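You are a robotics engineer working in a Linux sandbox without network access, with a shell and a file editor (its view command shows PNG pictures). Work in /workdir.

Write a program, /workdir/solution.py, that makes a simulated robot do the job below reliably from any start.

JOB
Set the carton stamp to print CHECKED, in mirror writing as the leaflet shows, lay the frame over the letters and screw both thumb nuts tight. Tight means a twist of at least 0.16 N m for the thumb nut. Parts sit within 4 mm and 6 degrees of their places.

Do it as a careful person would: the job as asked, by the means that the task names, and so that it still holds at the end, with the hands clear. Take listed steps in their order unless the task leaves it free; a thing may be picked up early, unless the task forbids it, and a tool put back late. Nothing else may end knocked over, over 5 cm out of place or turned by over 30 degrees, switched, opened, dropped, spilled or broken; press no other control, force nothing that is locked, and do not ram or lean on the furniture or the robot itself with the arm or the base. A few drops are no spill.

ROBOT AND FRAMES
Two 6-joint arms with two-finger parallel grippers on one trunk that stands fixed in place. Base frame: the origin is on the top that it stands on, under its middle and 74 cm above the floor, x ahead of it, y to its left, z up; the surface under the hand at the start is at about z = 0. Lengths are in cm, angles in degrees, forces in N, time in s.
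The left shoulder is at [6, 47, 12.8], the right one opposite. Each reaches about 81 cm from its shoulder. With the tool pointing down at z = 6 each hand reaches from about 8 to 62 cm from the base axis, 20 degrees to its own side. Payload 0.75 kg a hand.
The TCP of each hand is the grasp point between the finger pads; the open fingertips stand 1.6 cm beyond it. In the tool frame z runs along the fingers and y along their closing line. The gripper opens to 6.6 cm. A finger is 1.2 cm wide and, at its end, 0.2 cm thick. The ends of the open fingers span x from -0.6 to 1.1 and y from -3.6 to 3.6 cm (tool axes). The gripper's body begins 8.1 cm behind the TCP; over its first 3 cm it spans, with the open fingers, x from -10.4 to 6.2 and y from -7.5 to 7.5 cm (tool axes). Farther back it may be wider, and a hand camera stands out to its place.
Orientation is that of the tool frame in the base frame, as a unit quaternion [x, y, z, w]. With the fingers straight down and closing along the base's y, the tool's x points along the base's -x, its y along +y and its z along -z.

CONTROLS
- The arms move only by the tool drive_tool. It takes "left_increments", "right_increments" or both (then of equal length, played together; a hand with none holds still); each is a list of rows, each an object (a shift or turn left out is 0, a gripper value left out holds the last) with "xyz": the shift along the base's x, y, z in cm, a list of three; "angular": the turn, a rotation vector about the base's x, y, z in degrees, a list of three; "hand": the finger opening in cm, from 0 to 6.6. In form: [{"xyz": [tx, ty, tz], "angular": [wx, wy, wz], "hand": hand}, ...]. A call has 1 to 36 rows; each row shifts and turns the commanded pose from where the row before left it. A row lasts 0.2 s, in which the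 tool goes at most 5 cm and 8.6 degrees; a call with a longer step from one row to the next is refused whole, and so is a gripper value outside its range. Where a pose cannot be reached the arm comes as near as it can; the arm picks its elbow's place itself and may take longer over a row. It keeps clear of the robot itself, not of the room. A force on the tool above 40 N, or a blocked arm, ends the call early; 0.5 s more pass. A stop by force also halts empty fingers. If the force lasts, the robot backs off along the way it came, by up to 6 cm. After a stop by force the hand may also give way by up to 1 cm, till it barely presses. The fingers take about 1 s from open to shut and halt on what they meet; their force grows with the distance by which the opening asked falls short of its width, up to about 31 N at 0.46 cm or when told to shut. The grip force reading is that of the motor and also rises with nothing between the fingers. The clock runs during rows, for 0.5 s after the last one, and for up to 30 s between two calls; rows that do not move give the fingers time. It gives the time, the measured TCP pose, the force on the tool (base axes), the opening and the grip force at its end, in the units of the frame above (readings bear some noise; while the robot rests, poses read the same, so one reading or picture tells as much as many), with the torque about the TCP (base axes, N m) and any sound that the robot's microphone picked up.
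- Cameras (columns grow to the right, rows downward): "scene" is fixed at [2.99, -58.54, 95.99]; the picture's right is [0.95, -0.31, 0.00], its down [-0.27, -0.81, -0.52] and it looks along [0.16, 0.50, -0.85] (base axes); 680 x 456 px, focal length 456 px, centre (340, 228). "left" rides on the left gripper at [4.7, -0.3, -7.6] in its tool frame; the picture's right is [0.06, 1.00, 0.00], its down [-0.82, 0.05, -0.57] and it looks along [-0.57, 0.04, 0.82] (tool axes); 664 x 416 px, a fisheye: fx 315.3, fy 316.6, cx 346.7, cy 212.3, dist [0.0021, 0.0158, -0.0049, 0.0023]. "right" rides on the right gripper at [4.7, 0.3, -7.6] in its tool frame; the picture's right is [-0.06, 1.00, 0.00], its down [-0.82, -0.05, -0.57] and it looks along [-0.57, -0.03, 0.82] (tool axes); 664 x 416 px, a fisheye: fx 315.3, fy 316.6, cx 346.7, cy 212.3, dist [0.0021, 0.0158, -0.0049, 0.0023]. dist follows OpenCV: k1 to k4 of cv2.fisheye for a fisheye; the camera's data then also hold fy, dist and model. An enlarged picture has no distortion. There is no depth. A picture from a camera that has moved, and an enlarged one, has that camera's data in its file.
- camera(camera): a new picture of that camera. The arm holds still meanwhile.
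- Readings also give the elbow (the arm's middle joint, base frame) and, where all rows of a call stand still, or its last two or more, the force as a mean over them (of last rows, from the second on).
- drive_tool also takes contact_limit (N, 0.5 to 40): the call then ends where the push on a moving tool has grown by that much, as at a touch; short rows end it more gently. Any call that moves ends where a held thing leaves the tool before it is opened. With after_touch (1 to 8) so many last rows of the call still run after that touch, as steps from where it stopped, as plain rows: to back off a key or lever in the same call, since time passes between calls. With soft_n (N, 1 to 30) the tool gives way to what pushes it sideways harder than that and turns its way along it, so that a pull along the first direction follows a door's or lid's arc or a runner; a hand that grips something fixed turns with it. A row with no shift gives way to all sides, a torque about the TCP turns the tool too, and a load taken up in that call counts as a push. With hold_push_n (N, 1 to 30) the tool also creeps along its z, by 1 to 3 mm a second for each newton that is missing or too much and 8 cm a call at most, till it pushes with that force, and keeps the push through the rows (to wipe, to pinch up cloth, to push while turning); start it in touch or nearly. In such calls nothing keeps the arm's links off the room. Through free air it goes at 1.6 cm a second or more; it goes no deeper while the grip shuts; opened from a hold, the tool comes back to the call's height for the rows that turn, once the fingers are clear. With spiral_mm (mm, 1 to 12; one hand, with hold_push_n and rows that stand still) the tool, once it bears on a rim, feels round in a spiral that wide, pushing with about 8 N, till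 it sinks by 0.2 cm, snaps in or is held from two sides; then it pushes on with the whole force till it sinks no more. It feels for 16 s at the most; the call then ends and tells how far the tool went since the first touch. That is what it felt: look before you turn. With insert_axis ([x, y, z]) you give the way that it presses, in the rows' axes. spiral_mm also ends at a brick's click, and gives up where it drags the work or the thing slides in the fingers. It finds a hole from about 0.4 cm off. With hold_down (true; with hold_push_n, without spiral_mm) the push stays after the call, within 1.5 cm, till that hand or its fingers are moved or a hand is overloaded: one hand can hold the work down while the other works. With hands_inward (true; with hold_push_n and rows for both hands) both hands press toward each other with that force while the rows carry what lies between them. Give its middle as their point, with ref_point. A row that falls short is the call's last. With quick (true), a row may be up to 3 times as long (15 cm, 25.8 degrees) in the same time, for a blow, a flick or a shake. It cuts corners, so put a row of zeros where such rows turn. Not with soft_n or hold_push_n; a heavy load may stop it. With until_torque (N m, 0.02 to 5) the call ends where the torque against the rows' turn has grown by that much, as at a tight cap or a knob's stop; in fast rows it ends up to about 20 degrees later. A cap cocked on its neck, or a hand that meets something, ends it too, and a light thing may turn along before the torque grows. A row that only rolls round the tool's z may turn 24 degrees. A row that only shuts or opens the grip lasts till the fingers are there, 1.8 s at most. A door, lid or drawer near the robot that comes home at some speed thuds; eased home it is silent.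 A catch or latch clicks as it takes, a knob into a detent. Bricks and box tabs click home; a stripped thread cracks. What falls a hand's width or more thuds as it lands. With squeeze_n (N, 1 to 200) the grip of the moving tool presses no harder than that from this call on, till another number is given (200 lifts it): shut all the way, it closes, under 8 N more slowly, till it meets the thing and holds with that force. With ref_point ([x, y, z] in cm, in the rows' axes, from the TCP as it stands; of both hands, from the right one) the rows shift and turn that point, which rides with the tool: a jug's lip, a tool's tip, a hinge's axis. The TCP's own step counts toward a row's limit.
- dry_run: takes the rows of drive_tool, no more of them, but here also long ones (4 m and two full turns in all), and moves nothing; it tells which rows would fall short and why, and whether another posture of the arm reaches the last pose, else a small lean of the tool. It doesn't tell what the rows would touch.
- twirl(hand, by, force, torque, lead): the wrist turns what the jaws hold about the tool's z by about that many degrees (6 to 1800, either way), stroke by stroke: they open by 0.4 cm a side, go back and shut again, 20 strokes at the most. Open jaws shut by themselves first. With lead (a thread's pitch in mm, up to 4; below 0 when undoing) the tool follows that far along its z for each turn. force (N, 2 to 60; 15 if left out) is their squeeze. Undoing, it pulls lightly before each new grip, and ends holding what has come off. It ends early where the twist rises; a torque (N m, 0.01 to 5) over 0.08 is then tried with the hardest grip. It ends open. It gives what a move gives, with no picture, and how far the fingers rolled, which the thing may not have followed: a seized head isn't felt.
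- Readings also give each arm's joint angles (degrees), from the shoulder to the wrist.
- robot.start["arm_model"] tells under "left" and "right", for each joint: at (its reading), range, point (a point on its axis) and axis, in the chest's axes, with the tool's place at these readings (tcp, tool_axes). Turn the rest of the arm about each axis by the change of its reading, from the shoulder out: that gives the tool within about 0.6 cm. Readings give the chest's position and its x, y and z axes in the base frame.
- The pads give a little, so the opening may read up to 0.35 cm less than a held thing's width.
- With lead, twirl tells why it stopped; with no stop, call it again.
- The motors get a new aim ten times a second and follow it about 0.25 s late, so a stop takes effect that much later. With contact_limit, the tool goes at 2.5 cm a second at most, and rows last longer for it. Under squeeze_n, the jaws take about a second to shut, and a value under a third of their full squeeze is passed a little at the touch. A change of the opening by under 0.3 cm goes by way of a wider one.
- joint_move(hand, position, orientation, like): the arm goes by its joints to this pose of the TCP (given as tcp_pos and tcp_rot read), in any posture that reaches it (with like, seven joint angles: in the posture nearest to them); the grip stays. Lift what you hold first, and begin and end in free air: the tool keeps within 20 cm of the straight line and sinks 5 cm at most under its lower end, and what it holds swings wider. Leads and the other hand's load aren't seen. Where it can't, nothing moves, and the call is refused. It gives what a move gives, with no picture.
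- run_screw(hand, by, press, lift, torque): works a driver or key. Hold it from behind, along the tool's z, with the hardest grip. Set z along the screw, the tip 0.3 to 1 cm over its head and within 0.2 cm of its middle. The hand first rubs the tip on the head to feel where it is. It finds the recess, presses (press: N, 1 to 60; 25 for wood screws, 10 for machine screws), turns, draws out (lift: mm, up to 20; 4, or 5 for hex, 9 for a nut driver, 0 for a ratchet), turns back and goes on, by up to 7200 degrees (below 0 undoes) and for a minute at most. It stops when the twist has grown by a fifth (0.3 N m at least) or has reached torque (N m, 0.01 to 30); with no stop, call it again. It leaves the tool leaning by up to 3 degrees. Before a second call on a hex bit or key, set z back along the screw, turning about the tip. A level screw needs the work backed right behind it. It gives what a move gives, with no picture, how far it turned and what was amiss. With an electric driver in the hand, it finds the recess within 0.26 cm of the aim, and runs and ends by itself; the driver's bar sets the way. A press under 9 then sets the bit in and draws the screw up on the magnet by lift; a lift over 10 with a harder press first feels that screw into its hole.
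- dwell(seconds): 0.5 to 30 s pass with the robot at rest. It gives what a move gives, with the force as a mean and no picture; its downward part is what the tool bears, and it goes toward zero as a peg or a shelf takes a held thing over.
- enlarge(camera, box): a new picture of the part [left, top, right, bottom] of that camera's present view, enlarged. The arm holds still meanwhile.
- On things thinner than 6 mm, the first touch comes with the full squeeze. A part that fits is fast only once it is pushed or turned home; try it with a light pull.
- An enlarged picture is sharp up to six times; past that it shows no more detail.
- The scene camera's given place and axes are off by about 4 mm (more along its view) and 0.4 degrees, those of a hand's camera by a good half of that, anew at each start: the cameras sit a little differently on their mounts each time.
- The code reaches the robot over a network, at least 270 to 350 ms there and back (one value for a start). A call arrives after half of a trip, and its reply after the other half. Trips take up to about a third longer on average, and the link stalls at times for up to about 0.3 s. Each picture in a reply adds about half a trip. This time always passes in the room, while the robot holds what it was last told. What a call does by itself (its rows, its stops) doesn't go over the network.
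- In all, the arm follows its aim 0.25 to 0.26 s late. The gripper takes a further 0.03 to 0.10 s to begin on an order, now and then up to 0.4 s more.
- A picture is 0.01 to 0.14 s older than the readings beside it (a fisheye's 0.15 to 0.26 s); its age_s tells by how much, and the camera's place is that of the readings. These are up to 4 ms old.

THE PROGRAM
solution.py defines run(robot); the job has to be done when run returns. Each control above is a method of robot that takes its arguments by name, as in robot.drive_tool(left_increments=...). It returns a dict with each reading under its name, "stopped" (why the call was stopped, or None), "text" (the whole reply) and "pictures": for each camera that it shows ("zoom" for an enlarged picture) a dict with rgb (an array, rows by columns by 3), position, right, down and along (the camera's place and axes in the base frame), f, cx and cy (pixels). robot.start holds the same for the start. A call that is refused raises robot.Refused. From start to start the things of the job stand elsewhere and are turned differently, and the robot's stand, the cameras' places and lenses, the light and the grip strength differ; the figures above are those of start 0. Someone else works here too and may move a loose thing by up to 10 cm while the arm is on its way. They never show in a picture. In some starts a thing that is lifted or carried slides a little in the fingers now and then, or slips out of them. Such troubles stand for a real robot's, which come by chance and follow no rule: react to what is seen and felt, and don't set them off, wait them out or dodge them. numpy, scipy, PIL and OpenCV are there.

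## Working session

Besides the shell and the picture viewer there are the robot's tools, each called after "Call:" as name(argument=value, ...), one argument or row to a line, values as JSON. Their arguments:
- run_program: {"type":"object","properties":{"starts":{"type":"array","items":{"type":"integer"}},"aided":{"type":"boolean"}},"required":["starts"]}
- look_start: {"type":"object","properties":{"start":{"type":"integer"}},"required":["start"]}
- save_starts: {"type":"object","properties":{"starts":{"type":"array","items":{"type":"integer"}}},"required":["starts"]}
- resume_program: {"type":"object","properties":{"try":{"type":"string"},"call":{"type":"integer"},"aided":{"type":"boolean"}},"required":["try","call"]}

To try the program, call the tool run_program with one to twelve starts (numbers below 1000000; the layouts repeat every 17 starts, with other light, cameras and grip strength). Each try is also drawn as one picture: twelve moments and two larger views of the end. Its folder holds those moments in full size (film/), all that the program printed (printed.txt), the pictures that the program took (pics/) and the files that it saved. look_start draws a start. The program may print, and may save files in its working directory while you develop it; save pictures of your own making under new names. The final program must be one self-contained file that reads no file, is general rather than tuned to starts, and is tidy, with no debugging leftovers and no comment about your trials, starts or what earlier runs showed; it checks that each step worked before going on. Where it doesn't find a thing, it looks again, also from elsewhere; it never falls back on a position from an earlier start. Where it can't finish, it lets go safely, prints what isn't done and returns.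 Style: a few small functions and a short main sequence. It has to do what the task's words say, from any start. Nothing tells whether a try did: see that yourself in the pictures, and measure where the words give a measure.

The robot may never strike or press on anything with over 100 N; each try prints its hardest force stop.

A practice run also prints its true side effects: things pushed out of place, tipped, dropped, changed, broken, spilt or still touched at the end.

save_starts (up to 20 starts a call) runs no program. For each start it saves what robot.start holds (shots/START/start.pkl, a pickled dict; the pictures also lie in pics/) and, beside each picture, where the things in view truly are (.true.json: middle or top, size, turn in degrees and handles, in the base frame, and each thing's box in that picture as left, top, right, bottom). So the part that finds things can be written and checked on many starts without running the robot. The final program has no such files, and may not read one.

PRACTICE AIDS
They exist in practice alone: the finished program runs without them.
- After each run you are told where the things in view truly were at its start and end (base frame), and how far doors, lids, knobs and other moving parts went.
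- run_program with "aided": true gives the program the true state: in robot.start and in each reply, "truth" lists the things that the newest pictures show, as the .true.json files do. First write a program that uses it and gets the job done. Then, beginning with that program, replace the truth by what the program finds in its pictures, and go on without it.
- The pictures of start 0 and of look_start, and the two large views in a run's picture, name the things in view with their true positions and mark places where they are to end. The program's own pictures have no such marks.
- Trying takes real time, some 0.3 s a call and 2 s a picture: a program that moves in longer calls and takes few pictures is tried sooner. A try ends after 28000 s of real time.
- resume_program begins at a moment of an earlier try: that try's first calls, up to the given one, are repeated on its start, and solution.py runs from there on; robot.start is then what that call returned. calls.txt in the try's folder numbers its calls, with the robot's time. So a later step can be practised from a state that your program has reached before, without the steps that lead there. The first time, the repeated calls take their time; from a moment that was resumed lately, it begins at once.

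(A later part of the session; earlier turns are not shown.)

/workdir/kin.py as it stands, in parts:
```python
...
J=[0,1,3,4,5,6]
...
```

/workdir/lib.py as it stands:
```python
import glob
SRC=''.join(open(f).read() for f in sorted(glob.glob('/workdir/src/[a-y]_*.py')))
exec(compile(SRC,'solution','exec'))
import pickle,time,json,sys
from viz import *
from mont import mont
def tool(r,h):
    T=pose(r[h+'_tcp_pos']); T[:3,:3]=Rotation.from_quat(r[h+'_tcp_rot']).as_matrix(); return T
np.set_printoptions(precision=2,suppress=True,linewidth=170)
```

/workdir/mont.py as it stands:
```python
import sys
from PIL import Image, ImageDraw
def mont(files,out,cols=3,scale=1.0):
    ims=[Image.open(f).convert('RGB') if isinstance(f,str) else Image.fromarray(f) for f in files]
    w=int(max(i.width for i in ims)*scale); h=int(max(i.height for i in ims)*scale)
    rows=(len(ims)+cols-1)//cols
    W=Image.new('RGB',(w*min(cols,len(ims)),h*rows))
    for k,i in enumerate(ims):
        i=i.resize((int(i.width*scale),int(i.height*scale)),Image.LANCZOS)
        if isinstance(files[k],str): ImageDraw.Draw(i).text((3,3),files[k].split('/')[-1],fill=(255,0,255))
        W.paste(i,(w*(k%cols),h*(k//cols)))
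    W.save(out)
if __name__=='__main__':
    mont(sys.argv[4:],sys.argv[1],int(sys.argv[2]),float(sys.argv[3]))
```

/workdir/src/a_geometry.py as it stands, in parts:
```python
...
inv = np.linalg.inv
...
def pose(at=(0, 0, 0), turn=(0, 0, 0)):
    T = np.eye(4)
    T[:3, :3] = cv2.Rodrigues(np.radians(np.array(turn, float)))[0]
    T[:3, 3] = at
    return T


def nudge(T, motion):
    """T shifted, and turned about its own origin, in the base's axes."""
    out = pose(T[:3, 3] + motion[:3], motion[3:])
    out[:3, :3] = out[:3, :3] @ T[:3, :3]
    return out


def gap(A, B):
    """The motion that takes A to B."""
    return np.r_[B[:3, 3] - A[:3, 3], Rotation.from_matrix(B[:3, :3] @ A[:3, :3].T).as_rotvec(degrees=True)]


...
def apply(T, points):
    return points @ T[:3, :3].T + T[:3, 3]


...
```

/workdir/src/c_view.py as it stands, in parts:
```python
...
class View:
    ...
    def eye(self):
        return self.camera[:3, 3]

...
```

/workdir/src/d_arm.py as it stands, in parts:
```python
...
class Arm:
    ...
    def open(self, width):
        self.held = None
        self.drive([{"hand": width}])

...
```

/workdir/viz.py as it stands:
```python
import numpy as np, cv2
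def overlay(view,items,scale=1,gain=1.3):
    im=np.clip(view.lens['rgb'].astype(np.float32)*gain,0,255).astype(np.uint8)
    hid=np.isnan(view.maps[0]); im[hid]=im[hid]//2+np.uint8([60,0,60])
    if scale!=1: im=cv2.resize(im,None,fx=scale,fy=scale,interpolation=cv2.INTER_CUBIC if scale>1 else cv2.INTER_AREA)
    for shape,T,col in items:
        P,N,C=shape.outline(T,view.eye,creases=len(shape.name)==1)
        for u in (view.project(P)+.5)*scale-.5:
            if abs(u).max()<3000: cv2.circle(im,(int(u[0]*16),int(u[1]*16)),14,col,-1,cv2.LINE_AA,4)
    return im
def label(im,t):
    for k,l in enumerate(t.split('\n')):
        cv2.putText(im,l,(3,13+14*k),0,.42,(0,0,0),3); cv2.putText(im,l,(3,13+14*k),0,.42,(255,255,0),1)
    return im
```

```bash
cd /workdir && sed -n '/survey/,$p' runs/009_start10/trace.txt | cut -c1-260 | sed 's/\[0.01 0.01 0.01 0.01 0.01 0.01\]//'
```

```text
  25   33.0   survey  [[22 6 0] [37 9 0] [45 24 0] [30 24 0] [15 22 0] [1 22 0]] = None C(18.10 -5.56 1.24 y47.8 t0.0) A(36.34 11.41 1.59 y-91.6 t0.9) E(38.81 -10.86 1.12 y-111.3 t1.8) D(15.47 20.86 1.13 y79.6 t0.3) H(40.09 3.34 1.16 y-146.2 t2.5) C(47.31 20.7
  25   33.0 > set_letter  D (-5.53 0.00 0.75 y0.0 t0.0)
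  25   33.0 > pick  D(15.47 20.86 1.13 y79.6 t0.3) (-5.53 0.00 0.75 y0.0 t0.0)
  28   70.5   move left (15.19 19.20 9.21 y79.6 t170.2) 0.80 = True n1 miss [-0.17  0.18  0.01 -0.06  0.2  -0.21] F [0.4, -0.6, 1.5]
  29   70.5   measure   D (15.95 20.59 1.44 y74.2 t0.1) (15.95 20.59 1.44 y74.2 t0.0) [3 3 3 0.30 0.30 30] 0.25 = (15.95 20.57 1.43 y74.2 t0.0) #29 sh0.93 e [-0.26 -0.21  0.08 -1.83  4.33  0.85]
  29   70.5   inspect  left D(15.47 20.86 1.13 y79.6 t0.3) = None #29
  30   72.7   move left (15.68 19.63 5.37 y74.2 t170.0) 0.15 = True n1 miss [ 0.02 -0.01 -0.08  0.03 -0.05 -0.08] F [0.7, -0.4, 1.2]
  31   72.7   measure   D (15.85 20.53 1.44 y73.6 t0.4) (15.85 20.53 1.44 y73.6 t0.0) [3 3 3 0.30 0.30 30] 0.25 = (15.87 20.53 1.44 y73.7 t0.0) #31 sh0.91 e [-0.23 -0.2   0.07 -1.75  4.04  0.83]
  31   72.7   inspect  left D(15.95 20.57 1.43 y74.2 t0.0) = None #31
  37   80.2   move left (15.73 20.06 2.62 y73.7 t170.0) 0.08 = True n6 miss [-0.03  0.07 -0.01  0.02  0.03 -0.15] F [-1.0, 1.2, -0.4]
  38   81.5   close left = None w 2.67
  40   82.9   measure_held  left  = None #40 sh0.68 grip [  0.25   0.01   1.33   0.05 -10.44  -0.17]
  40   82.9 < pick  = Pick(1.96 left hand(-0.49 0.00 1.18 y-0.0 t170.0) True) 
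  43   93.1   move left (30.13 -4.95 14.71 y-90.1 t169.6) 0.50 = True n1 miss [-0.06  0.19 -0.11  0.19  0.13 -0.1 ] F [0.1, -1.0, 1.1]
  44   93.1   measure_held  left  = None #44 sh0.86 grip [  0.25   0.01   1.33  -0.1  -10.43  -0.36]
  44   93.1   measure   stamp (30.13 -10.26 9.10 y-89.9 t0.0) (30.13 -10.26 9.10 y-89.9 t0.0)  0.67 = (30.12 -10.21 9.10 y-89.9 t0.0) #44 sh0.94 e [-0.17 -0.24  0.42 -1.91  4.08  1.9 ]
  44   93.1   observe  left 1.50 = (-4.44 0.06 4.71 y1.4 t0.6) [-4.44  0.06  4.71 -0.51 -0.24  1.43]
  48   98.4   move left (30.14 -4.91 12.91 y-90.3 t169.6) 0.30 = True n4 miss [-0.02 -0.01 -0.12  0.35  0.26  0.11] F [2.4, -3.9, -0.4]
  56  106.8   move left (30.14 -4.81 12.11 y-90.3 t169.6) 0.06 = False n8 miss [-0.08 -0.03 -0.13  0.1   0.04  0.05] F [-1.5, 2.7, -0.5]
  57  106.8   measure_held  left  = None #57 sh0.86 grip [  0.26   0.01   1.31   0.08 -10.55  -0.25]
  57  106.8   measure   stamp (30.06 -10.36 9.10 y-90.4 t0.0) (30.13 -10.21 9.10 y-89.9 t0.0)  0.32 = (30.11 -10.21 9.10 y-89.9 t0.0) #57 sh0.90 e [-0.13 -0.22  0.43 -2.01  4.23  2.1 ]
  57  106.8   observe  left = (-4.93 0.19 1.92 y-0.0 t0.1) [-4.93  0.19  1.92  0.11 -0.04 -0.04]
  64  115.4   move left (30.12 -4.79 12.09 y-90.2 t169.5) 0.06 = True n7 miss [-0.05 -0.03  0.12 -0.1  -0.04  0.03] F [-0.2, -0.9, 0.3]
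  65  115.4   measure_held  left  = None #65 sh0.88 grip [  0.26   0.01   1.3    0.06 -10.57  -0.24]
  65  115.4   measure   stamp (30.04 -9.85 9.10 y-90.4 t0.0) (30.11 -10.21 9.10 y-89.9 t0.0)  0.32 = (30.10 -10.20 9.10 y-89.9 t0.0) #65 sh0.90 e [-0.12 -0.2   0.43 -2.05  4.42  2.16]
  65  115.4   observe  left = (-4.87 0.13 1.63 y-0.1 t0.2) [-4.87  0.13  1.63 -0.11 -0.12 -0.05]
  70  121.5   move left (30.10 -4.78 12.08 y-90.2 t169.4) 0.06 = True n5 miss [-0.01 -0.02  0.09 -0.09  0.05 -0.04] F [2.4, -3.8, 0.7]
  71  121.5   measure_held  left  = None #71 sh0.87 grip [  0.26   0.01   1.3    0.12 -10.57  -0.21]
  71  121.5   measure   stamp (30.03 -10.49 9.10 y-90.9 t0.0) (30.10 -10.20 9.10 y-89.9 t0.0)  0.32 = (30.10 -10.20 9.10 y-89.9 t0.0) #71 sh0.90 e [-0.12 -0.19  0.43 -2.11  4.44  2.22]
  71  121.5   observe  left = (-4.98 0.08 1.68 y0.0 t0.1) [-4.98  0.08  1.68  0.1   0.08  0.05]
  79  130.8   move left (30.10 -4.78 12.08 y-90.1 t169.4) 0.06 = False n8 miss [-0.11  0.07 -0.34  0.38  0.32 -0.27] F [-1.8, 4.0, -0.4]
  80  130.8   measure_held  left  = None #80 sh0.86 grip [  0.26   0.01   1.31   0.07 -10.54  -0.22]
  80  130.8   measure   stamp (30.03 -10.70 9.10 y-90.9 t0.0) (30.10 -10.20 9.10 y-89.9 t0.0)  0.32 = (30.10 -10.21 9.10 y-89.9 t0.0) #80 sh0.90 e [-0.12 -0.19  0.42 -2.16  4.44  2.25]
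  80  130.8   observe  left = (-4.84 0.15 2.09 y0.3 t0.6) [-4.84  0.15  2.09  0.41 -0.4   0.27]
  81  133.7   press left 3 6 = None tool (30.32 -5.09 11.66 y-89.8 t168.2) F [0.4, -2.3, 8.4] | 
  82  133.7   measure_held  left  = None #82 sh0.87 grip [  0.27   0.01   1.29   0.07 -10.63  -0.12]
  82  133.7   measure   stamp (30.03 -10.49 9.10 y-90.9 t0.0) (30.10 -10.21 9.10 y-89.9 t0.0)  0.32 = (30.10 -10.21 9.10 y-89.9 t0.0) #82 sh0.90 e [-0.1  -0.18  0.42 -2.2   4.48  2.3 ]
  82  133.7   observe  left = (-4.60 0.30 1.35 y0.3 t1.4) [-4.6   0.3   1.35  0.81 -1.15  0.33]
  90  143.3   move left (30.10 -4.79 12.06 y-90.0 t169.4) 0.06 = False n8 miss [ 0.04  0.06  0.11 -0.08  0.1   0.08] F [-1.2, 1.5, -0.7]
  91  143.3   measure_held  left  = None #91 sh0.88 grip [  0.26   0.01   1.31   0.12 -10.58  -0.21]
  91  143.3   measure   stamp (30.10 -10.50 9.10 y-89.9 t0.0) (30.10 -10.21 9.10 y-89.9 t0.0)  0.32 = (30.10 -10.22 9.10 y-89.9 t0.0) #91 sh0.90 e [-0.11 -0.17  0.42 -2.23  4.5   2.31]
  91  143.3   observe  left = (-4.86 -0.02 1.63 y-0.1 t0.2) [-4.86 -0.02  1.63  0.21  0.04 -0.1 ]
  92  146.2   press left 3 6 = None tool (30.11 -5.03 11.08 y-90.1 t168.8) F [0.8, -2.5, 5.5] | 
  93  146.2   measure_held  left  = None #93 sh0.84 grip [  0.26   0.01   1.3    0.04 -10.68  -0.21]
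  93  146.2   measure   stamp (30.10 -10.22 9.10 y-89.9 t0.0) (30.10 -10.22 9.10 y-89.9 t0.0)  0.32 = (30.10 -10.22 9.10 y-89.9 t0.0) #93 sh0.89 e [-0.1  -0.16  0.41 -2.27  4.47  2.39]
  93  146.2   observe  left = (-4.66 0.06 0.76 y0.1 t0.8) [-4.66  0.06  0.76  0.34 -0.71  0.15]
  94  149.0   press left 2 6 [-0.  1. -0.] = None tool (30.05 -4.64 11.05 y-89.6 t168.3) F [2.7, -5.1, 4.4] | 
  95  149.0   measure_held  left  = None #95 sh0.86 grip [  0.26   0.01   1.31   0.06 -10.65  -0.23]
  95  149.0   measure   stamp (30.03 -10.01 9.10 y-90.9 t0.0) (30.10 -10.22 9.10 y-89.9 t0.0)  0.32 = (30.10 -10.22 9.10 y-89.9 t0.0) #95 sh0.89 e [-0.1  -0.15  0.41 -2.32  4.47  2.44]
  95  149.0   observe  left = (-5.06 0.02 0.75 y0.5 t1.2) [-5.06  0.02  0.75  0.44 -1.09  0.55]
  97  152.7 > check  left D(-5.06 0.02 0.75 y0.5 t1.2)
  98  152.7   measure   stamp (30.10 -10.22 9.10 y-90.4 t0.0) (30.10 -10.22 9.10 y-89.9 t0.0)  0.32 = (30.09 -10.24 9.10 y-90.0 t0.0) #98 sh0.97 e [-0.17 -0.12  0.38 -2.64  4.9   2.3 ]
  98  152.7 < check  = (-5.15 0.02 0.71 y0.9 t0.9) 
  98  152.7 < set_letter  = None 
  98  152.7 > set_letter  E (-3.73 0.00 0.75 y0.0 t0.0)
  98  152.7 > pick  E(20.70 16.17 1.21 y-18.7 t0.2) (-3.73 0.00 0.75 y0.0 t0.0)
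 102  163.6   move left (20.98 16.07 9.46 y161.3 t179.8) 0.80 = True n1 miss [ 0.3  -0.15 -0.82  0.49  0.32  0.49] F [0.7, 0.3, 0.7]
 103  163.6   measure   E (21.43 16.16 1.53 y-22.0 t0.3) (21.43 16.16 1.53 y-22.0 t0.0) [3 3 3 0.30 0.30 30] 0.25 = (21.41 16.15 1.53 y-22.0 t0.0) #103 sh0.93 e [-0.13 -0.23  0.29 -2.42  4.35  2.07]
 103  163.6   inspect  left E(20.70 16.17 1.21 y-18.7 t0.2) = None #103
 105  167.8   move left (21.67 16.04 5.58 y158.0 t180.0) 0.15 = True n2 miss [-0.07 -0.07  0.19 -0.1   0.08  0.42] F [0.1, -0.7, 0.2]
 106  167.8   measure   E (21.32 16.16 1.53 y-22.5 t0.7) (21.32 16.16 1.53 y-22.5 t0.0) [3 3 3 0.30 0.30 30] 0.25 = (21.30 16.16 1.53 y-22.5 t0.1) #106 sh0.91 e [-0.09 -0.2   0.3  -2.41  4.31  2.33]
 106  167.8   inspect  left E(21.41 16.15 1.53 y-22.0 t0.0) = None #106
 110  173.2   move left (21.56 16.05 2.78 y157.5 t179.9) 0.08 = True n4 miss [-0.01 -0.04  0.13  0.03  0.03 -0.12] F [0.1, -0.8, 1.5]
 111  174.7   close left = None w 2.69
 113  176.1   measure_held  left  = None #113 sh0.70 grip [ 0.25  0.    1.13  0.19 -0.55  0.08]
 113  176.1 < pick  = Pick(5.00 left hand(0.28 0.00 1.25 y180.0 t180.0) False) 
 113  176.1 > set_down  left (-3.73 0.00 0.75 y0.0 t0.0) 4.20
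 118  185.5   move left (14.26 5.99 3.67 y-179.9 t179.4) 0.30 = True n3 miss [-0.05 -0.15  0.18 -0.36 -0.22 -0.08] F [-0.6, 1.9, 0.0]
 119  187.6   press left 3 6 = None tool (14.38 5.74 2.97 y-179.9 t179.4) F [-0.4, 0.0, 0.3] | 
 121  190.3 < set_down  = None 
 121  190.3 > pick  E(14.12 5.74 1.35 y0.0 t0.0) (-3.73 0.00 0.75 y0.0 t0.0)
 126  204.7   move right (13.84 5.74 9.60 y-0.0 t180.0) 0.80 = True n1 miss [ 0.02  0.15 -0.48 -0.7   0.06 -0.09] F [-0.2, 0.9, 0.8]
 127  204.7   measure   E (13.76 5.65 1.27 y4.4 t0.4) (13.76 5.65 1.27 y4.4 t0.0) [3 3 3 0.30 0.30 30] 0.25 = (13.78 5.68 1.26 y4.4 t0.0) #127 sh0.93 e [-0.18  0.07  0.02  1.31 -0.34 -2.09]
 127  204.7   inspect  right E(14.12 5.74 1.35 y0.0 t0.0) = None #127
 128  207.3   move right (13.50 5.66 5.31 y4.4 t180.0) 0.15 = True n1 miss [-0.11 -0.02 -0.2   0.4   0.1   0.11] F [-0.4, 0.1, 1.5]
 129  207.3   measure   E (13.78 5.67 1.30 y4.5 t0.2) (13.78 5.67 1.30 y4.5 t0.0) [3 3 3 0.30 0.30 30] 0.25 = (13.79 5.67 1.30 y4.5 t0.0) #129 sh0.84 e [-0.15  0.06  0.03  1.32 -0.47 -2.01]
 129  207.3   inspect  right E(13.78 5.68 1.26 y4.4 t0.0) = None #129
 137  216.9   move right (13.51 5.64 2.55 y4.5 t180.0) 0.08 = False n8 miss [-0.11 -0.14 -0.1  -0.62  0.11  0.27] F [0.9, 4.6, -0.3]
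 138  218.3   close right = None w 2.70
 140  219.8   measure_held  right  = None #140 sh0.80 grip [ 0.28 -0.01  1.32  0.14  0.54  0.2 ]
 140  219.8 < pick  = Pick(0.09 right hand(-0.28 0.00 1.25 y-0.0 t180.0) True) 
 143  227.1   move right (30.08 -6.94 14.77 y-89.8 t179.4) 0.50 = True n1 miss [ 0.17  0.05 -0.15  0.26 -0.06  0.27] F [1.8, 3.5, 0.7]
 144  227.1   measure_held  right  = None #144 sh0.82 grip [ 0.31  0.    1.26 -0.18 -0.31 -0.08]
 144  227.1   measure   stamp (30.09 -10.03 9.10 y-90.0 t0.0) (30.09 -10.24 9.10 y-90.0 t0.0)  0.67 = (30.06 -10.20 9.10 y-90.0 t0.0) #144 sh0.94 e [-0.13  0.15  0.    0.91 -0.82 -2.41]
 144  227.1   observe  right 1.50 = (-2.92 -0.18 4.57 y-0.1 t0.7) [-2.92 -0.18  4.57 -0.41  0.57 -0.1 ]
 146  230.5   move right (30.06 -6.86 12.91 y-90.0 t179.6) 0.30 = True n2 miss [-0.12  0.16  0.   -0.05  0.35  0.09] F [0.2, -0.7, -0.5]
 147  231.6   move right (30.06 -6.76 12.11 y-90.0 t179.6) 0.06 = True n1 miss [ 0.01 -0.04 -0.1  -0.22 -0.13 -0.08] F [0.3, 0.4, 0.7]
 148  231.6   measure_held  right  = None #148 sh0.84 grip [ 0.31  0.    1.24 -0.25 -0.35 -0.13]
 148  231.6   measure   stamp (30.06 -10.42 9.10 y-90.0 t0.0) (30.06 -10.20 9.10 y-90.0 t0.0)  0.32 = (30.06 -10.20 9.10 y-90.0 t0.0) #148 sh0.90 e [-0.13  0.12  0.02  0.88 -0.9  -2.42]
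 148  231.6   observe  right = (-3.22 -0.08 1.85 y0.1 t0.2) [-3.22 -0.08  1.85 -0.    0.17  0.12]
 152  236.6   move right (30.06 -6.75 12.09 y-90.1 t179.6) 0.06 = True n4 miss [-0.02  0.    0.05  0.15 -0.08 -0.08] F [-1.1, -3.0, -1.0]
 153  236.6   measure_held  right  = None #153 sh0.83 grip [ 0.32  0.01  1.24 -0.25 -0.37 -0.12]
 153  236.6   measure   stamp (30.06 -9.77 9.10 y-89.5 t0.0) (30.06 -10.20 9.10 y-90.0 t0.0)  0.32 = (30.07 -10.20 9.10 y-89.9 t0.0) #153 sh0.90 e [-0.13  0.12  0.01  0.88 -0.92 -2.42]
 153  236.6   observe  right = (-3.15 -0.04 1.70 y0.0 t0.1) [-3.15 -0.04  1.7  -0.05 -0.13  0.04]
 154  239.6   press right 3 6 = None tool (30.15 -6.64 11.37 y-90.2 t179.6) F [0.3, 0.2, 1.3] | 
 155  239.6   measure_held  right  = None #155 sh0.83 grip [ 0.31  0.    1.25 -0.18 -0.38 -0.18]
 155  239.6   measure   stamp (30.07 -10.63 9.10 y-89.9 t0.0) (30.07 -10.20 9.10 y-89.9 t0.0)  0.32 = (30.07 -10.20 9.10 y-89.9 t0.0) #155 sh0.89 e [-0.13  0.11  0.02  0.87 -0.93 -2.42]
 155  239.6   observe  right = (-3.30 0.04 1.02 y0.1 t0.3) [-3.3   0.04  1.02  0.26  0.21  0.07]
 161  246.8   move right (30.06 -6.75 12.10 y-90.1 t179.6) 0.06 = True n6 miss [ 0.05 -0.    0.03 -0.19  0.17 -0.13] F [2.8, 4.2, -1.2]
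 162  246.8   measure_held  right  = None #162 sh0.83 grip [ 0.32  0.    1.24 -0.24 -0.35 -0.12]
 162  246.8   measure   stamp (30.07 -9.77 9.10 y-89.4 t0.0) (30.07 -10.20 9.10 y-89.9 t0.0)  0.32 = (30.07 -10.20 9.10 y-89.9 t0.0) #162 sh0.90 e [-0.13  0.12  0.01  0.87 -0.91 -2.43]
 162  246.8   observe  right = (-3.15 -0.09 1.75 y0.1 t0.2) [-3.15 -0.09  1.75  0.15  0.09  0.05]
 169  255.1   move right (30.06 -6.75 12.09 y-90.1 t179.6) 0.06 = True n7 miss [ 0.02 -0.    0.08 -0.08  0.02 -0.06] F [0.0, -0.3, 0.3]
 170  255.1   measure_held  right  = None #170 sh0.84 grip [ 0.32  0.    1.24 -0.25 -0.37 -0.12]
 170  255.1   measure   stamp (30.07 -10.49 9.10 y-89.4 t0.0) (30.07 -10.20 9.10 y-89.9 t0.0)  0.32 = (30.06 -10.20 9.10 y-89.9 t0.0) #170 sh0.90 e [-0.13  0.12  0.01  0.87 -0.91 -2.44]
 170  255.1   observe  right = (-3.14 -0.07 1.69 y0.1 t0.1) [-3.14 -0.07  1.69  0.12  0.05  0.07]
 171  257.9   press right 3 6 = None tool (30.02 -6.82 11.10 y-90.0 t179.6) F [0.5, 0.5, 1.5] | 
 172  257.9   measure_held  right  = None #172 sh0.81 grip [ 0.31  0.01  1.26 -0.43 -0.41 -0.23]
 172  257.9   measure   stamp (30.06 -10.13 9.10 y-89.5 t0.0) (30.06 -10.20 9.10 y-90.0 t0.0)  0.32 = (30.06 -10.20 9.10 y-90.0 t0.0) #172 sh0.89 e [-0.12  0.12  0.01  0.86 -0.9  -2.45]
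 172  257.9   observe  right = (-3.10 -0.07 0.74 y0.1 t0.1) [-3.1  -0.07  0.74  0.03  0.09  0.14]
 173  260.9   press right 2 6 [-0.  1. -0.] = None tool (30.12 -6.46 11.06 y-90.4 t179.4) F [-2.0, -3.7, 2.7] | 
 174  260.9   measure_held  right  = None #174 sh0.83 grip [ 0.31  0.    1.27 -0.26 -0.38 -0.2 ]
 174  260.9   measure   stamp (30.06 -10.49 9.10 y-89.0 t0.0) (30.06 -10.20 9.10 y-90.0 t0.0)  0.32 = (30.06 -10.20 9.10 y-89.9 t0.0) #174 sh0.89 e [-0.11  0.11  0.01  0.86 -0.89 -2.44]
 174  260.9   observe  right = (-3.46 0.02 0.69 y-0.2 t0.1) [-3.46  0.02  0.69  0.1  -0.04 -0.15]
 176  264.6 > check  right E(-3.46 0.02 0.69 y-0.2 t0.1)
 177  264.6   measure   stamp (30.06 -9.70 9.10 y-89.9 t0.0) (30.06 -10.20 9.10 y-89.9 t0.0)  0.32 = (30.06 -10.21 9.10 y-89.9 t0.0) #177 sh0.96 e [-0.13  0.15 -0.    0.88 -0.86 -2.43]
 177  264.6 < check  = (-3.50 0.04 0.70 y-0.2 t0.2) 
 177  264.6 < set_letter  = None 
```

```bash
cd /workdir && cat kin.py; cat > a1.py <<'E'
from lib import *
start,log,FITS=pickle.load(open(sys.argv[1]+'/log.pkl','rb'))
h=sys.argv[2]; M=start['arm_model'][h]
print({k:M[k] for k in M})
def fk(q):
    T=np.eye(4); cols=[]
    for a,at,p,ax in zip(q,M['at'],M['point'],M['axis']):
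        cols.append((apply(T,np.array(p,float)),T[:3,:3]@ax)); T=T@pose(p)@pose(turn=np.array(ax)*(a-at))@pose(-np.array(p))
    tcp=apply(T,np.array(M['tcp'],float))
    return np.array([np.r_[np.radians(np.cross(ax,tcp-p)),ax] for p,ax in cols]).T[:,[0,1,3,4,5,6]]
cmd=tool(start,h); prev=start
for i,(n,kw,r) in enumerate(log):
    if n!='drive_tool' or h+'_increments' not in kw: continue
    for row in kw[h+'_increments']: cmd=nudge(cmd,np.r_[row.get('xyz',[0,0,0]),row.get('angular',[0,0,0])])
    q=np.array(r[h+'_joint angles']); J=fk(q); Ji=inv(J)
    dq=Ji@gap(tool(prev,h),tool(r,h)); lag=Ji@gap(tool(r,h),cmd)
    tau=J.T@np.r_[np.array(r[h+'_contact_force'])*.573,r[h+'_moment']]
    if int(sys.argv[3])<=i+1<=int(sys.argv[4]): print(i+1,len(kw[h+'_increments']),'P' if 'hold_push_n' in kw else ' ','dq',dq,'lag',lag,'tau',tau)
    prev=r
E
python3 a1.py runs/009_start10 left 26 125
```

```text
import numpy as np
from scipy.spatial.transform import Rotation as R
J=[0,1,3,4,5,6]
class Kin:
    def __init__(s,start,h):
        m=start['arm_model'][h]; s.q0=np.array(m['at'])[J]; s.P=np.array(m['point'])[J]+[0,0,12.8]; s.A=np.array(m['axis'])[J]; s.A/=np.linalg.norm(s.A,axis=1)[:,None]
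        s.p=np.array(m['tcp'])+[0,0,12.8]; s.R=R.from_matrix(np.array(m['tool_axes']).T).as_matrix()
    def fk(s,q):
        M=np.eye(3);t=np.zeros(3);ax=[];pt=[]
        for a,p,d in zip(s.A,s.P,np.radians(q-s.q0)):
            ax.append(M@a);pt.append(M@p+t)
            Q=R.from_rotvec(a*d).as_matrix(); t=t+M@(p-Q@p); M=M@Q
        p=M@s.p+t; ax=np.array(ax)
        return p,M@s.R,np.r_[np.cross(ax,p-np.array(pt)).T*np.pi/180,ax.T]
    def ik(s,p,Rm,q):
        for i in range(8):
            a,b,Jm=s.fk(q); q=q+np.linalg.solve(Jm,np.r_[p-a,R.from_matrix(Rm@b.T).as_rotvec(degrees=True)])
        return q
{'at': [8.99, -6.78, 0.0, 88.27, 0.04, 99.36, 8.89], 'range': [[-175.0, 175.0], [-104.0, 70.0], [0.0, 0.0], [2.0, 178.0], [-175.0, 175.0], [-105.0, 126.0], [-175.0, 175.0]], 'point': [[6.0, 47.0, -4.8], [6.0, 47.0, 0.0], [6.0, 47.0, 0.0], [8.34, 46.63, 30.5], [27.88, 43.54, 33.46], [37.65, 41.99, 34.94], [37.49, 42.01, 24.46]], 'axis': [[0.0, 0.0, -1.0], [0.1562, 0.9877, 0.0], [0.0, 0.0, 0.0], [0.1562, 0.9877, 0.0], [-0.9768, 0.1545, -0.148], [0.1564, 0.9877, -0.0007], [0.0148, -0.0016, 0.9999]], 'slides': [False, False, False, False, False, False, False], 'tcp': [37.36, 42.03, 14.96], 'tool_axes': [[-0.9999, 0.0011, 0.014], [0.0011, 1.0, 0.0016], [-0.014, 0.0016, -0.9999]]}
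26 1   dq [ 0.06  0.17 -0.35 -0.    0.18  0.06] lag [-0.65 -0.46  0.72  1.01 -0.81 -0.21] tau [0.1  0.2  0.37 0.07 0.03 0.02]
27 14   dq [ -14.3    16.04    8.66  -17.4   -24.92 -110.35] lag [ 0.22  0.7   0.37 -0.68 -0.48  0.15] tau [ 0.01 -0.34 -0.63 -0.02 -0.06  0.02]
28 5   dq [ -0.03   8.84   9.17  -1.8  -18.25   3.1 ] lag [ 0.33  0.61  0.48 -0.56 -0.5   0.22] tau [-0.11 -0.42 -0.53 -0.06 -0.03  0.05]
30 2   dq [-0.28  3.47  4.32 -1.57 -7.84 -3.75] lag [ 0.45  0.77  0.23 -0.62 -0.65  0.53] tau [-0.19 -0.3  -0.37 -0.11  0.03  0.02]
32 2   dq [-0.17  3.16  2.67 -0.32 -6.04  0.1 ] lag [ 0.33  0.84  0.1  -0.84 -0.53  0.8 ] tau [-0.04 -0.6  -0.87 -0.05 -0.19  0.03]
33 1   dq [ 0.02 -0.01  0.42 -0.35 -0.37  0.36] lag [ 0.11  0.89 -0.3  -0.75 -0.08  0.56] tau [-0.04 -0.51 -0.48 -0.09  0.02 -0.01]
34 1   dq [-0.29  0.01  0.01 -0.05 -0.06 -0.16] lag [ 0.18  0.92 -0.71 -0.6   0.42  0.47] tau [ 0.05 -0.1   0.06  0.05  0.    0.  ]
35 1   dq [-0.03  0.11 -0.12  0.03  1.02 -0.22] lag [ 0.27  0.84 -1.   -0.48 -0.09  0.6 ] tau [-0.1   0.11  0.65 -0.    0.32  0.01]
36 1   dq [-0.03 -0.01 -0.21  0.29 -0.31 -0.2 ] lag [ 0.4   0.77 -1.08 -0.67 -0.3   0.94] tau [ 0.11  0.43  0.75  0.07  0.29 -0.05]
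37 1   dq [ 0.11  0.02 -0.24 -0.18 -0.15  0.46] lag [ 0.42  0.69 -0.93 -0.67 -0.35  0.81] tau [0.11 0.34 0.71 0.21 0.33 0.02]
38 1   dq [-0.04 -0.05  0.02  0.05 -0.14 -0.13] lag [ 0.46  0.74 -0.94 -0.72 -0.21  0.94] tau [ 0.13  0.32  0.56  0.13  0.24 -0.  ]
39 3   dq [ 0.02 -3.63 -3.56  0.58  7.6  -1.46] lag [ 0.44 -0.11 -0.78 -0.61 -0.06  0.74] tau [ 0.11  0.65  0.29  0.06 -0.26 -0.  ]
41 5   dq [  0.16  -3.79 -19.61   0.09  23.12  -3.54] lag [ 0.28 -0.18 -0.75 -0.59 -0.09  0.25] tau [-0.22  0.47  0.43 -0.12 -0.12  0.03]
42 27   dq [ -12.94  142.56 -261.57   30.36  131.98 -171.77] lag [-0.31 -1.02  1.2   0.89 -1.98 -0.04] tau [-0.08  0.72  1.34 -0.04  1.15  0.04]
43 2   dq [-0.    0.46  5.37  0.07 -4.89  0.19] lag [-0.36 -1.42  2.11  0.93 -2.24 -0.25] tau [ 0.18 -0.53 -0.44  0.03 -0.14  0.  ]
45 2   dq [-0.13  0.37  5.67  0.11 -4.58 -1.42] lag [-0.26 -2.51  1.8   0.63 -2.13 -0.52] tau [ 0.13 -0.83 -1.35  0.04 -0.89  0.01]
46 1   dq [-0.03 -0.19 -0.47 -0.2   0.37 -0.18] lag [-0.11 -3.35  2.02  0.49 -2.48 -0.54] tau [-0.24  1.23  0.65 -0.09 -0.04 -0.04]
47 1   dq [ 0.01 -1.13  0.09 -0.15 -0.6  -0.31] lag [ 0.03 -2.92  2.16  0.5  -2.37 -0.26] tau [-0.03  0.47 -0.81 -0.03 -1.05  0.01]
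48 1   dq [ 0.14 -0.11  0.67 -0.06 -0.3   0.14] lag [ 0.04 -2.51  1.61  0.54 -1.81 -0.1 ] tau [-0.3   0.17 -0.8  -0.13 -0.93  0.  ]
49 1   dq [ 0.01  0.05  1.23 -0.07 -0.77 -0.07] lag [-0.01 -2.39  1.76  0.71 -2.17  0.04] tau [-0.05 -0.16 -1.15 -0.01 -1.03  0.  ]
50 1   dq [ 0.01 -0.1   0.22  0.14 -0.3   0.48] lag [-0.08 -2.14  1.67  0.72 -2.22 -0.3 ] tau [ 0.03 -0.11 -0.34 -0.02 -0.27 -0.02]
51 1   dq [-0.02 -0.12  0.19  0.08 -0.22 -0.03] lag [-0.12 -1.76  1.37  0.68 -2.05 -0.61] tau [ 0.32  0.23 -0.1   0.15 -0.21 -0.  ]
52 1   dq [-0.    0.15 -0.25 -0.   -0.01 -0.41] lag [-0.17 -1.53  1.32  0.65 -1.87 -0.52] tau [-0.02 -0.86 -1.02 -0.03 -0.52  0.01]
53 1   dq [ 0.01  0.04 -0.05 -0.08  0.15  0.02] lag [-0.22 -1.34  1.33  0.67 -1.84 -0.44] tau [-0.02  0.21  0.01 -0.   -0.14  0.01]
54 1   dq [ 0.02 -0.12  0.44 -0.   -0.32  0.02] lag [-0.3  -1.04  0.89  0.7  -1.49 -0.38] tau [ 0.04 -0.19 -0.46  0.05 -0.36 -0.  ]
55 1   dq [-0.06  0.09 -0.43  0.07  0.93  0.1 ] lag [-0.31 -0.82  0.88  0.65 -2.07 -0.41] tau [-0.14  0.5   1.35 -0.07  1.05 -0.01]
56 1   dq [-0.11  0.13 -0.09 -0.01 -0.52 -0.19] lag [-0.22 -0.73  0.96  0.64 -2.14 -0.27] tau [ 0.12  0.41  0.88  0.    0.72 -0.01]
58 1   dq [ 0.    0.08 -0.16 -0.11 -0.24  0.01] lag [-0.07 -0.95  1.7   0.8  -2.27 -0.09] tau [ 0.2  -0.77 -0.53  0.08 -0.08 -0.03]
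59 1   dq [ 0.03  0.01  0.23  0.13 -0.17  0.18] lag [ 0.05 -1.07  2.01  0.68 -2.18 -0.1 ] tau [ 0.45  0.09 -0.06  0.11 -0.14  0.02]
60 1   dq [ 0.17 -0.05  1.1  -0.13 -0.28  0.1 ] lag [-0.   -1.11  1.17  0.7  -1.78 -0.21] tau [-0.48 -0.41 -0.64 -0.16 -0.37 -0.01]
61 1   dq [ 0.08  0.02 -0.66 -0.09  0.78  0.09] lag [-0.14 -1.18  1.02  0.79 -2.17 -0.4 ] tau [-0.27  0.61  1.18 -0.13  0.87 -0.  ]
62 1   dq [-0.   -0.    0.04  0.04 -1.02 -0.09] lag [-0.27 -1.24  0.84  0.86 -1.58 -0.52] tau [-0.07  0.07 -0.58 -0.06 -0.58 -0.01]
63 1   dq [ 0.02  0.11 -0.15  0.    1.13 -0.06] lag [-0.42 -1.42  0.79  0.91 -2.08 -0.57] tau [-0.49  0.43  0.85 -0.21  0.58  0.02]
64 1   dq [-0.21 -0.05 -0.03  0.07 -0.54 -0.14] lag [-0.36 -1.52  0.79  0.91 -2.08 -0.49] tau [ 0.32 -0.09 -0.16  0.09 -0.06 -0.  ]
66 1   dq [-0.03 -0.07  0.1   0.04 -0.28 -0.04] lag [-0.16 -1.7   0.91  0.67 -1.74 -0.22] tau [ 0.14 -0.7  -1.31  0.05 -0.91 -0.02]
67 1   dq [-0.02  0.02 -0.04  0.04  0.13 -0.02] lag [ 0.05 -1.86  1.04  0.36 -1.76 -0.02] tau [-0.39  0.1  -0.47 -0.12 -0.57 -0.02]
68 1   dq [ 0.52  0.04  0.   -0.66  0.04  0.43] lag [-0.26 -2.06  1.16  0.69 -1.81 -0.24] tau [ 0.13 -0.34 -1.29  0.05 -1.09  0.01]
69 1   dq [-0.1  -0.08  0.13  0.26 -0.01  0.04] lag [-0.47 -2.17  1.15  0.78 -1.85 -0.5 ] tau [-0.45  0.46  0.02 -0.2  -0.27 -0.04]
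70 1   dq [-0.2  -0.1   0.15 -0.   -0.16 -0.2 ] lag [-0.49 -2.17  0.97  0.88 -1.72 -0.57] tau [-0.33 -0.36 -1.06 -0.13 -0.81  0.01]
72 1   dq [-0.04 -0.02 -0.04  0.01  0.06 -0.04] lag [-0.4  -2.14  0.87  1.   -1.67 -0.53] tau [ 0.11  0.56 -0.18 -0.01 -0.49 -0.03]
73 1   dq [-0.04  0.02 -0.14  0.12  0.08 -0.05] lag [-0.34 -2.05  0.69  0.99 -1.51 -0.53] tau [ 0.24  0.78  0.38  0.08 -0.07  0.01]
74 1   dq [ 0.02  0.   -0.12  0.25  0.52  0.08] lag [-0.29 -1.95  0.61  0.73 -1.86 -0.61] tau [0.1  1.11 0.82 0.   0.22 0.01]
75 1   dq [-0.02 -0.11  0.17  0.04 -0.31 -0.03] lag [-0.23 -1.75  0.38  0.44 -1.91 -0.67] tau [ 0.12  0.52  0.16  0.08 -0.08 -0.  ]
76 1   dq [ 0.03  0.02 -0.12 -0.39 -0.02 -0.17] lag [-0.19 -1.56  0.27  0.55 -1.96 -0.57] tau [-0.01  0.55  0.7   0.05  0.44 -0.01]
77 1   dq [ 0.07 -0.06  0.05 -0.07 -0.21 -0.08] lag [-0.23 -1.32  0.1   0.71 -1.79 -0.37] tau [-0.1   0.52  0.49 -0.03  0.24  0.01]
78 1   dq [-0.02  0.17 -0.5   0.33  0.22  0.03] lag [-0.24 -1.25  0.45  0.54 -1.84 -0.18] tau [-0.3   0.53  1.01 -0.13  0.69 -0.  ]
79 1   dq [-0.03 -0.14  0.11 -0.32 -0.11  0.41] lag [-0.22 -1.04  0.68  0.68 -1.78 -0.41] tau [-0.    0.21  0.97 -0.    0.83 -0.04]
81 6 P dq [ 0.05 -0.05  1.67 -0.09 -2.56  0.14] lag [-0.27 -0.99 -0.95  0.79  0.75 -0.58] tau [ 0.33 -4.75 -3.2   0.04 -0.65  0.01]
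83 1   dq [-0.08  0.16 -0.4   0.4   2.41 -0.44] lag [-0.14 -0.95 -1.87  0.57  0.85 -0.23] tau [-0.09  0.66  1.48 -0.08  1.08 -0.02]
84 1   dq [ 0.02  0.27 -1.28 -0.25  0.24 -0.04] lag [-0.05 -0.98 -1.82  0.56  0.84 -0.05] tau [0.24 0.9  1.33 0.13 0.85 0.06]
85 1   dq [ 0.02  0.07 -0.14 -0.04 -0.04  0.03] lag [ 0.02 -1.15 -1.51  0.58  0.82  0.11] tau [ 0.16  0.73  1.46  0.1   1.07 -0.  ]
86 1   dq [ 0.06  0.04 -0.02 -0.07 -0.02  0.72] lag [ 0.03 -1.38 -1.15  0.65  0.81 -0.44] tau [-0.02 -0.36 -0.63  0.03 -0.4  -0.  ]
87 1   dq [ 0.13 -0.04  0.54 -0.03 -0.25 -0.2 ] lag [-0.09 -1.59 -1.31  0.78  1.05 -0.8 ] tau [-0.36 -0.35 -0.41 -0.1  -0.22  0.01]
88 1   dq [-0.03  0.05 -0.11  0.21  0.5  -0.86] lag [-0.19 -1.8  -1.43  0.7   0.84 -0.3 ] tau [ 0.05  0.58  0.97  0.02  0.61 -0.  ]
89 1   dq [ 0.    0.06 -0.35 -0.17  0.23  0.27] lag [-0.27 -2.07 -1.22  0.75  0.38 -0.06] tau [0.07 0.91 1.22 0.07 0.74 0.02]
90 1   dq [ 0.01 -0.14  0.21 -0.06 -0.54  0.26] lag [-0.37 -2.21 -1.16  0.86  0.44 -0.07] tau [ 0.29  0.42  0.61  0.06  0.39 -0.03]
92 6 P dq [-0.01  0.06  1.64  0.15 -2.35 -0.03] lag [-0.37 -2.43 -2.5   0.73  2.65 -0.07] tau [ 0.24 -3.   -2.19  0.15 -0.5  -0.03]
94 6 P dq [-0.14 -1.34  2.47  0.1  -1.53  0.24] lag [-0.23 -1.16 -4.88  0.63  4.16 -0.32] tau [-0.18 -2.54 -2.66 -0.   -1.2   0.03]
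96 1   dq [-0.27 -0.05  0.07 -0.02  0.12 -0.27] lag [ 0.04 -1.09 -4.98  0.66  4.06 -0.06] tau [-0.14 -0.09 -0.58 -0.06 -0.56 -0.04]
97 3   dq [ -0.01   1.56 -12.23   0.    11.04   0.01] lag [ 0.06  0.56 -8.06  0.64  5.13  0.06] tau [0.31 0.36 0.9  0.15 0.76 0.02]
99 1   dq [-0.06  0.05 -0.3   0.12  0.21 -0.05] lag [ 0.11  0.55 -7.85  0.52  4.95  0.12] tau [-0.12  0.54  0.7  -0.05  0.46  0.02]
100 1   dq [ 0.06 -0.06 -2.87 -0.15  2.13  0.05] lag [ 0.05  0.28 -9.64  0.68  5.82  0.08] tau [-0.48  0.54  0.18 -0.15 -0.14  0.02]
101 15   dq [  6.78 -37.16  39.97 -13.89   4.82 -99.59] lag [ 0.67 -0.39 -5.78  0.43  5.8  -0.03] tau [-0.29 -0.01 -0.54 -0.17 -0.42 -0.02]
102 6   dq [  2.54   5.42  14.    -4.2  -21.67   5.02] lag [ 0.28 -0.87 -4.05  0.76  5.13 -0.5 ] tau [-0.24 -0.16 -0.11 -0.15  0.08 -0.03]
104 3   dq [-1.19  6.53  1.9  -0.37 -8.22 -3.11] lag [ 0.23 -1.67 -3.59  0.83  5.86 -0.97] tau [ 0.37 -0.5  -0.67  0.14 -0.16 -0.01]
105 1   dq [-0.12  0.04  0.2  -0.4   0.2  -0.59] lag [ 0.33 -1.88 -3.76  1.    6.17 -0.59] tau [ 0.04 -0.2  -0.38  0.08 -0.21  0.05]
107 2   dq [ 0.2   2.68  2.02 -0.03 -4.88  0.72] lag [ 0.44 -2.01 -3.46  0.85  5.82 -0.71] tau [ 0.16 -0.29 -0.43  0.05 -0.1  -0.03]
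108 1   dq [-0.02  0.34  0.1  -0.24 -0.41 -0.06] lag [ 0.53 -2.06 -3.6   0.87  5.89 -0.77] tau [ 0.05 -0.11 -0.03  0.06  0.06  0.01]
109 1   dq [ 0.04  0.08  0.01 -0.09  0.01  0.1 ] lag [ 0.59 -2.17 -3.77  0.94  5.95 -0.89] tau [ 0.09 -0.09  0.16  0.07  0.12  0.02]
110 1   dq [ 0.02 -0.    0.    0.04 -0.25  0.01] lag [ 0.61 -2.25 -3.96  0.99  6.26 -1.02] tau [ 0.06 -0.51 -0.56  0.03 -0.06  0.02]
111 1   dq [ 0.04  0.01 -0.01 -0.   -0.01 -0.43] lag [ 0.57 -2.26 -3.95  0.98  6.27 -0.58] tau [0.19 0.18 0.37 0.09 0.11 0.01]
112 3   dq [-0.05 -3.17 -3.06  0.54  7.39 -1.15] lag [ 0.62 -2.66 -4.75  0.69  6.29 -0.08] tau [-0.21  0.45  0.06 -0.16 -0.23 -0.02]
114 5   dq [  0.36  -2.8  -21.28   0.21  24.12  -1.57] lag [ 0.25 -0.53 -6.81  0.38  6.11 -0.28] tau [ 0.04  0.27  0.14  0.01 -0.08  0.01]
115 4   dq [ 12.67  15.18 -21.32  -1.76   4.97  35.32] lag [-0.25  0.72 -7.44  0.85  6.06 -0.83] tau [-0.23  0.39  1.   -0.06  0.48  0.01]
116 8   dq [ -0.64  13.67  10.09  -0.07 -23.78   1.41] lag [-0.18 -0.94 -4.46  1.51  5.33 -1.33] tau [ 0.23 -0.12 -0.29  0.03 -0.1  -0.04]
117 1   dq [-0.12  1.3  -0.07  0.4  -0.03 -0.4 ] lag [ 0.   -1.18 -4.71  1.36  5.21 -1.03] tau [-0.28  0.34  0.66 -0.12  0.26 -0.01]
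118 1   dq [ 0.02  0.05 -0.26  0.05 -0.01  0.1 ] lag [ 0.17 -1.33 -4.85  1.19  5.11 -0.86] tau [0.02 0.22 0.73 0.12 0.42 0.07]
119 6 P dq [ 0.05  0.71 -0.01 -0.17 -1.53  0.1 ] lag [ 0.12 -2.11 -4.75  1.39  6.61 -1.01] tau [ 0.12 -0.05  0.02  0.15  0.08  0.03]
120 1   dq [ 0.   -0.03  0.31  0.02 -0.51  0.02] lag [ 0.12 -2.11 -5.04  1.37  7.12 -1.04] tau [ 0.04 -0.45 -0.42  0.03 -0.04  0.  ]
121 3   dq [ 0.43 -2.82 -3.44  0.23  8.01  0.03] lag [ 0.17 -2.65 -6.65  1.29  7.53 -1.13] tau [ 0.13  0.84  0.41  0.05 -0.14 -0.02]
122 5   dq [  0.02  -0.94 -22.31   0.08  23.19  -1.61] lag [ 0.15  0.22 -9.9   0.94  7.93 -0.81] tau [ 0.16  1.15  0.77  0.08 -0.1  -0.02]
123 10   dq [-116.68    0.64  -16.28   -2.36   11.37 -117.47] lag [ 2.96  1.55 -8.76  0.2   7.13  2.57] tau [-0.09  0.26  0.59  0.03 -0.04  0.04]
```

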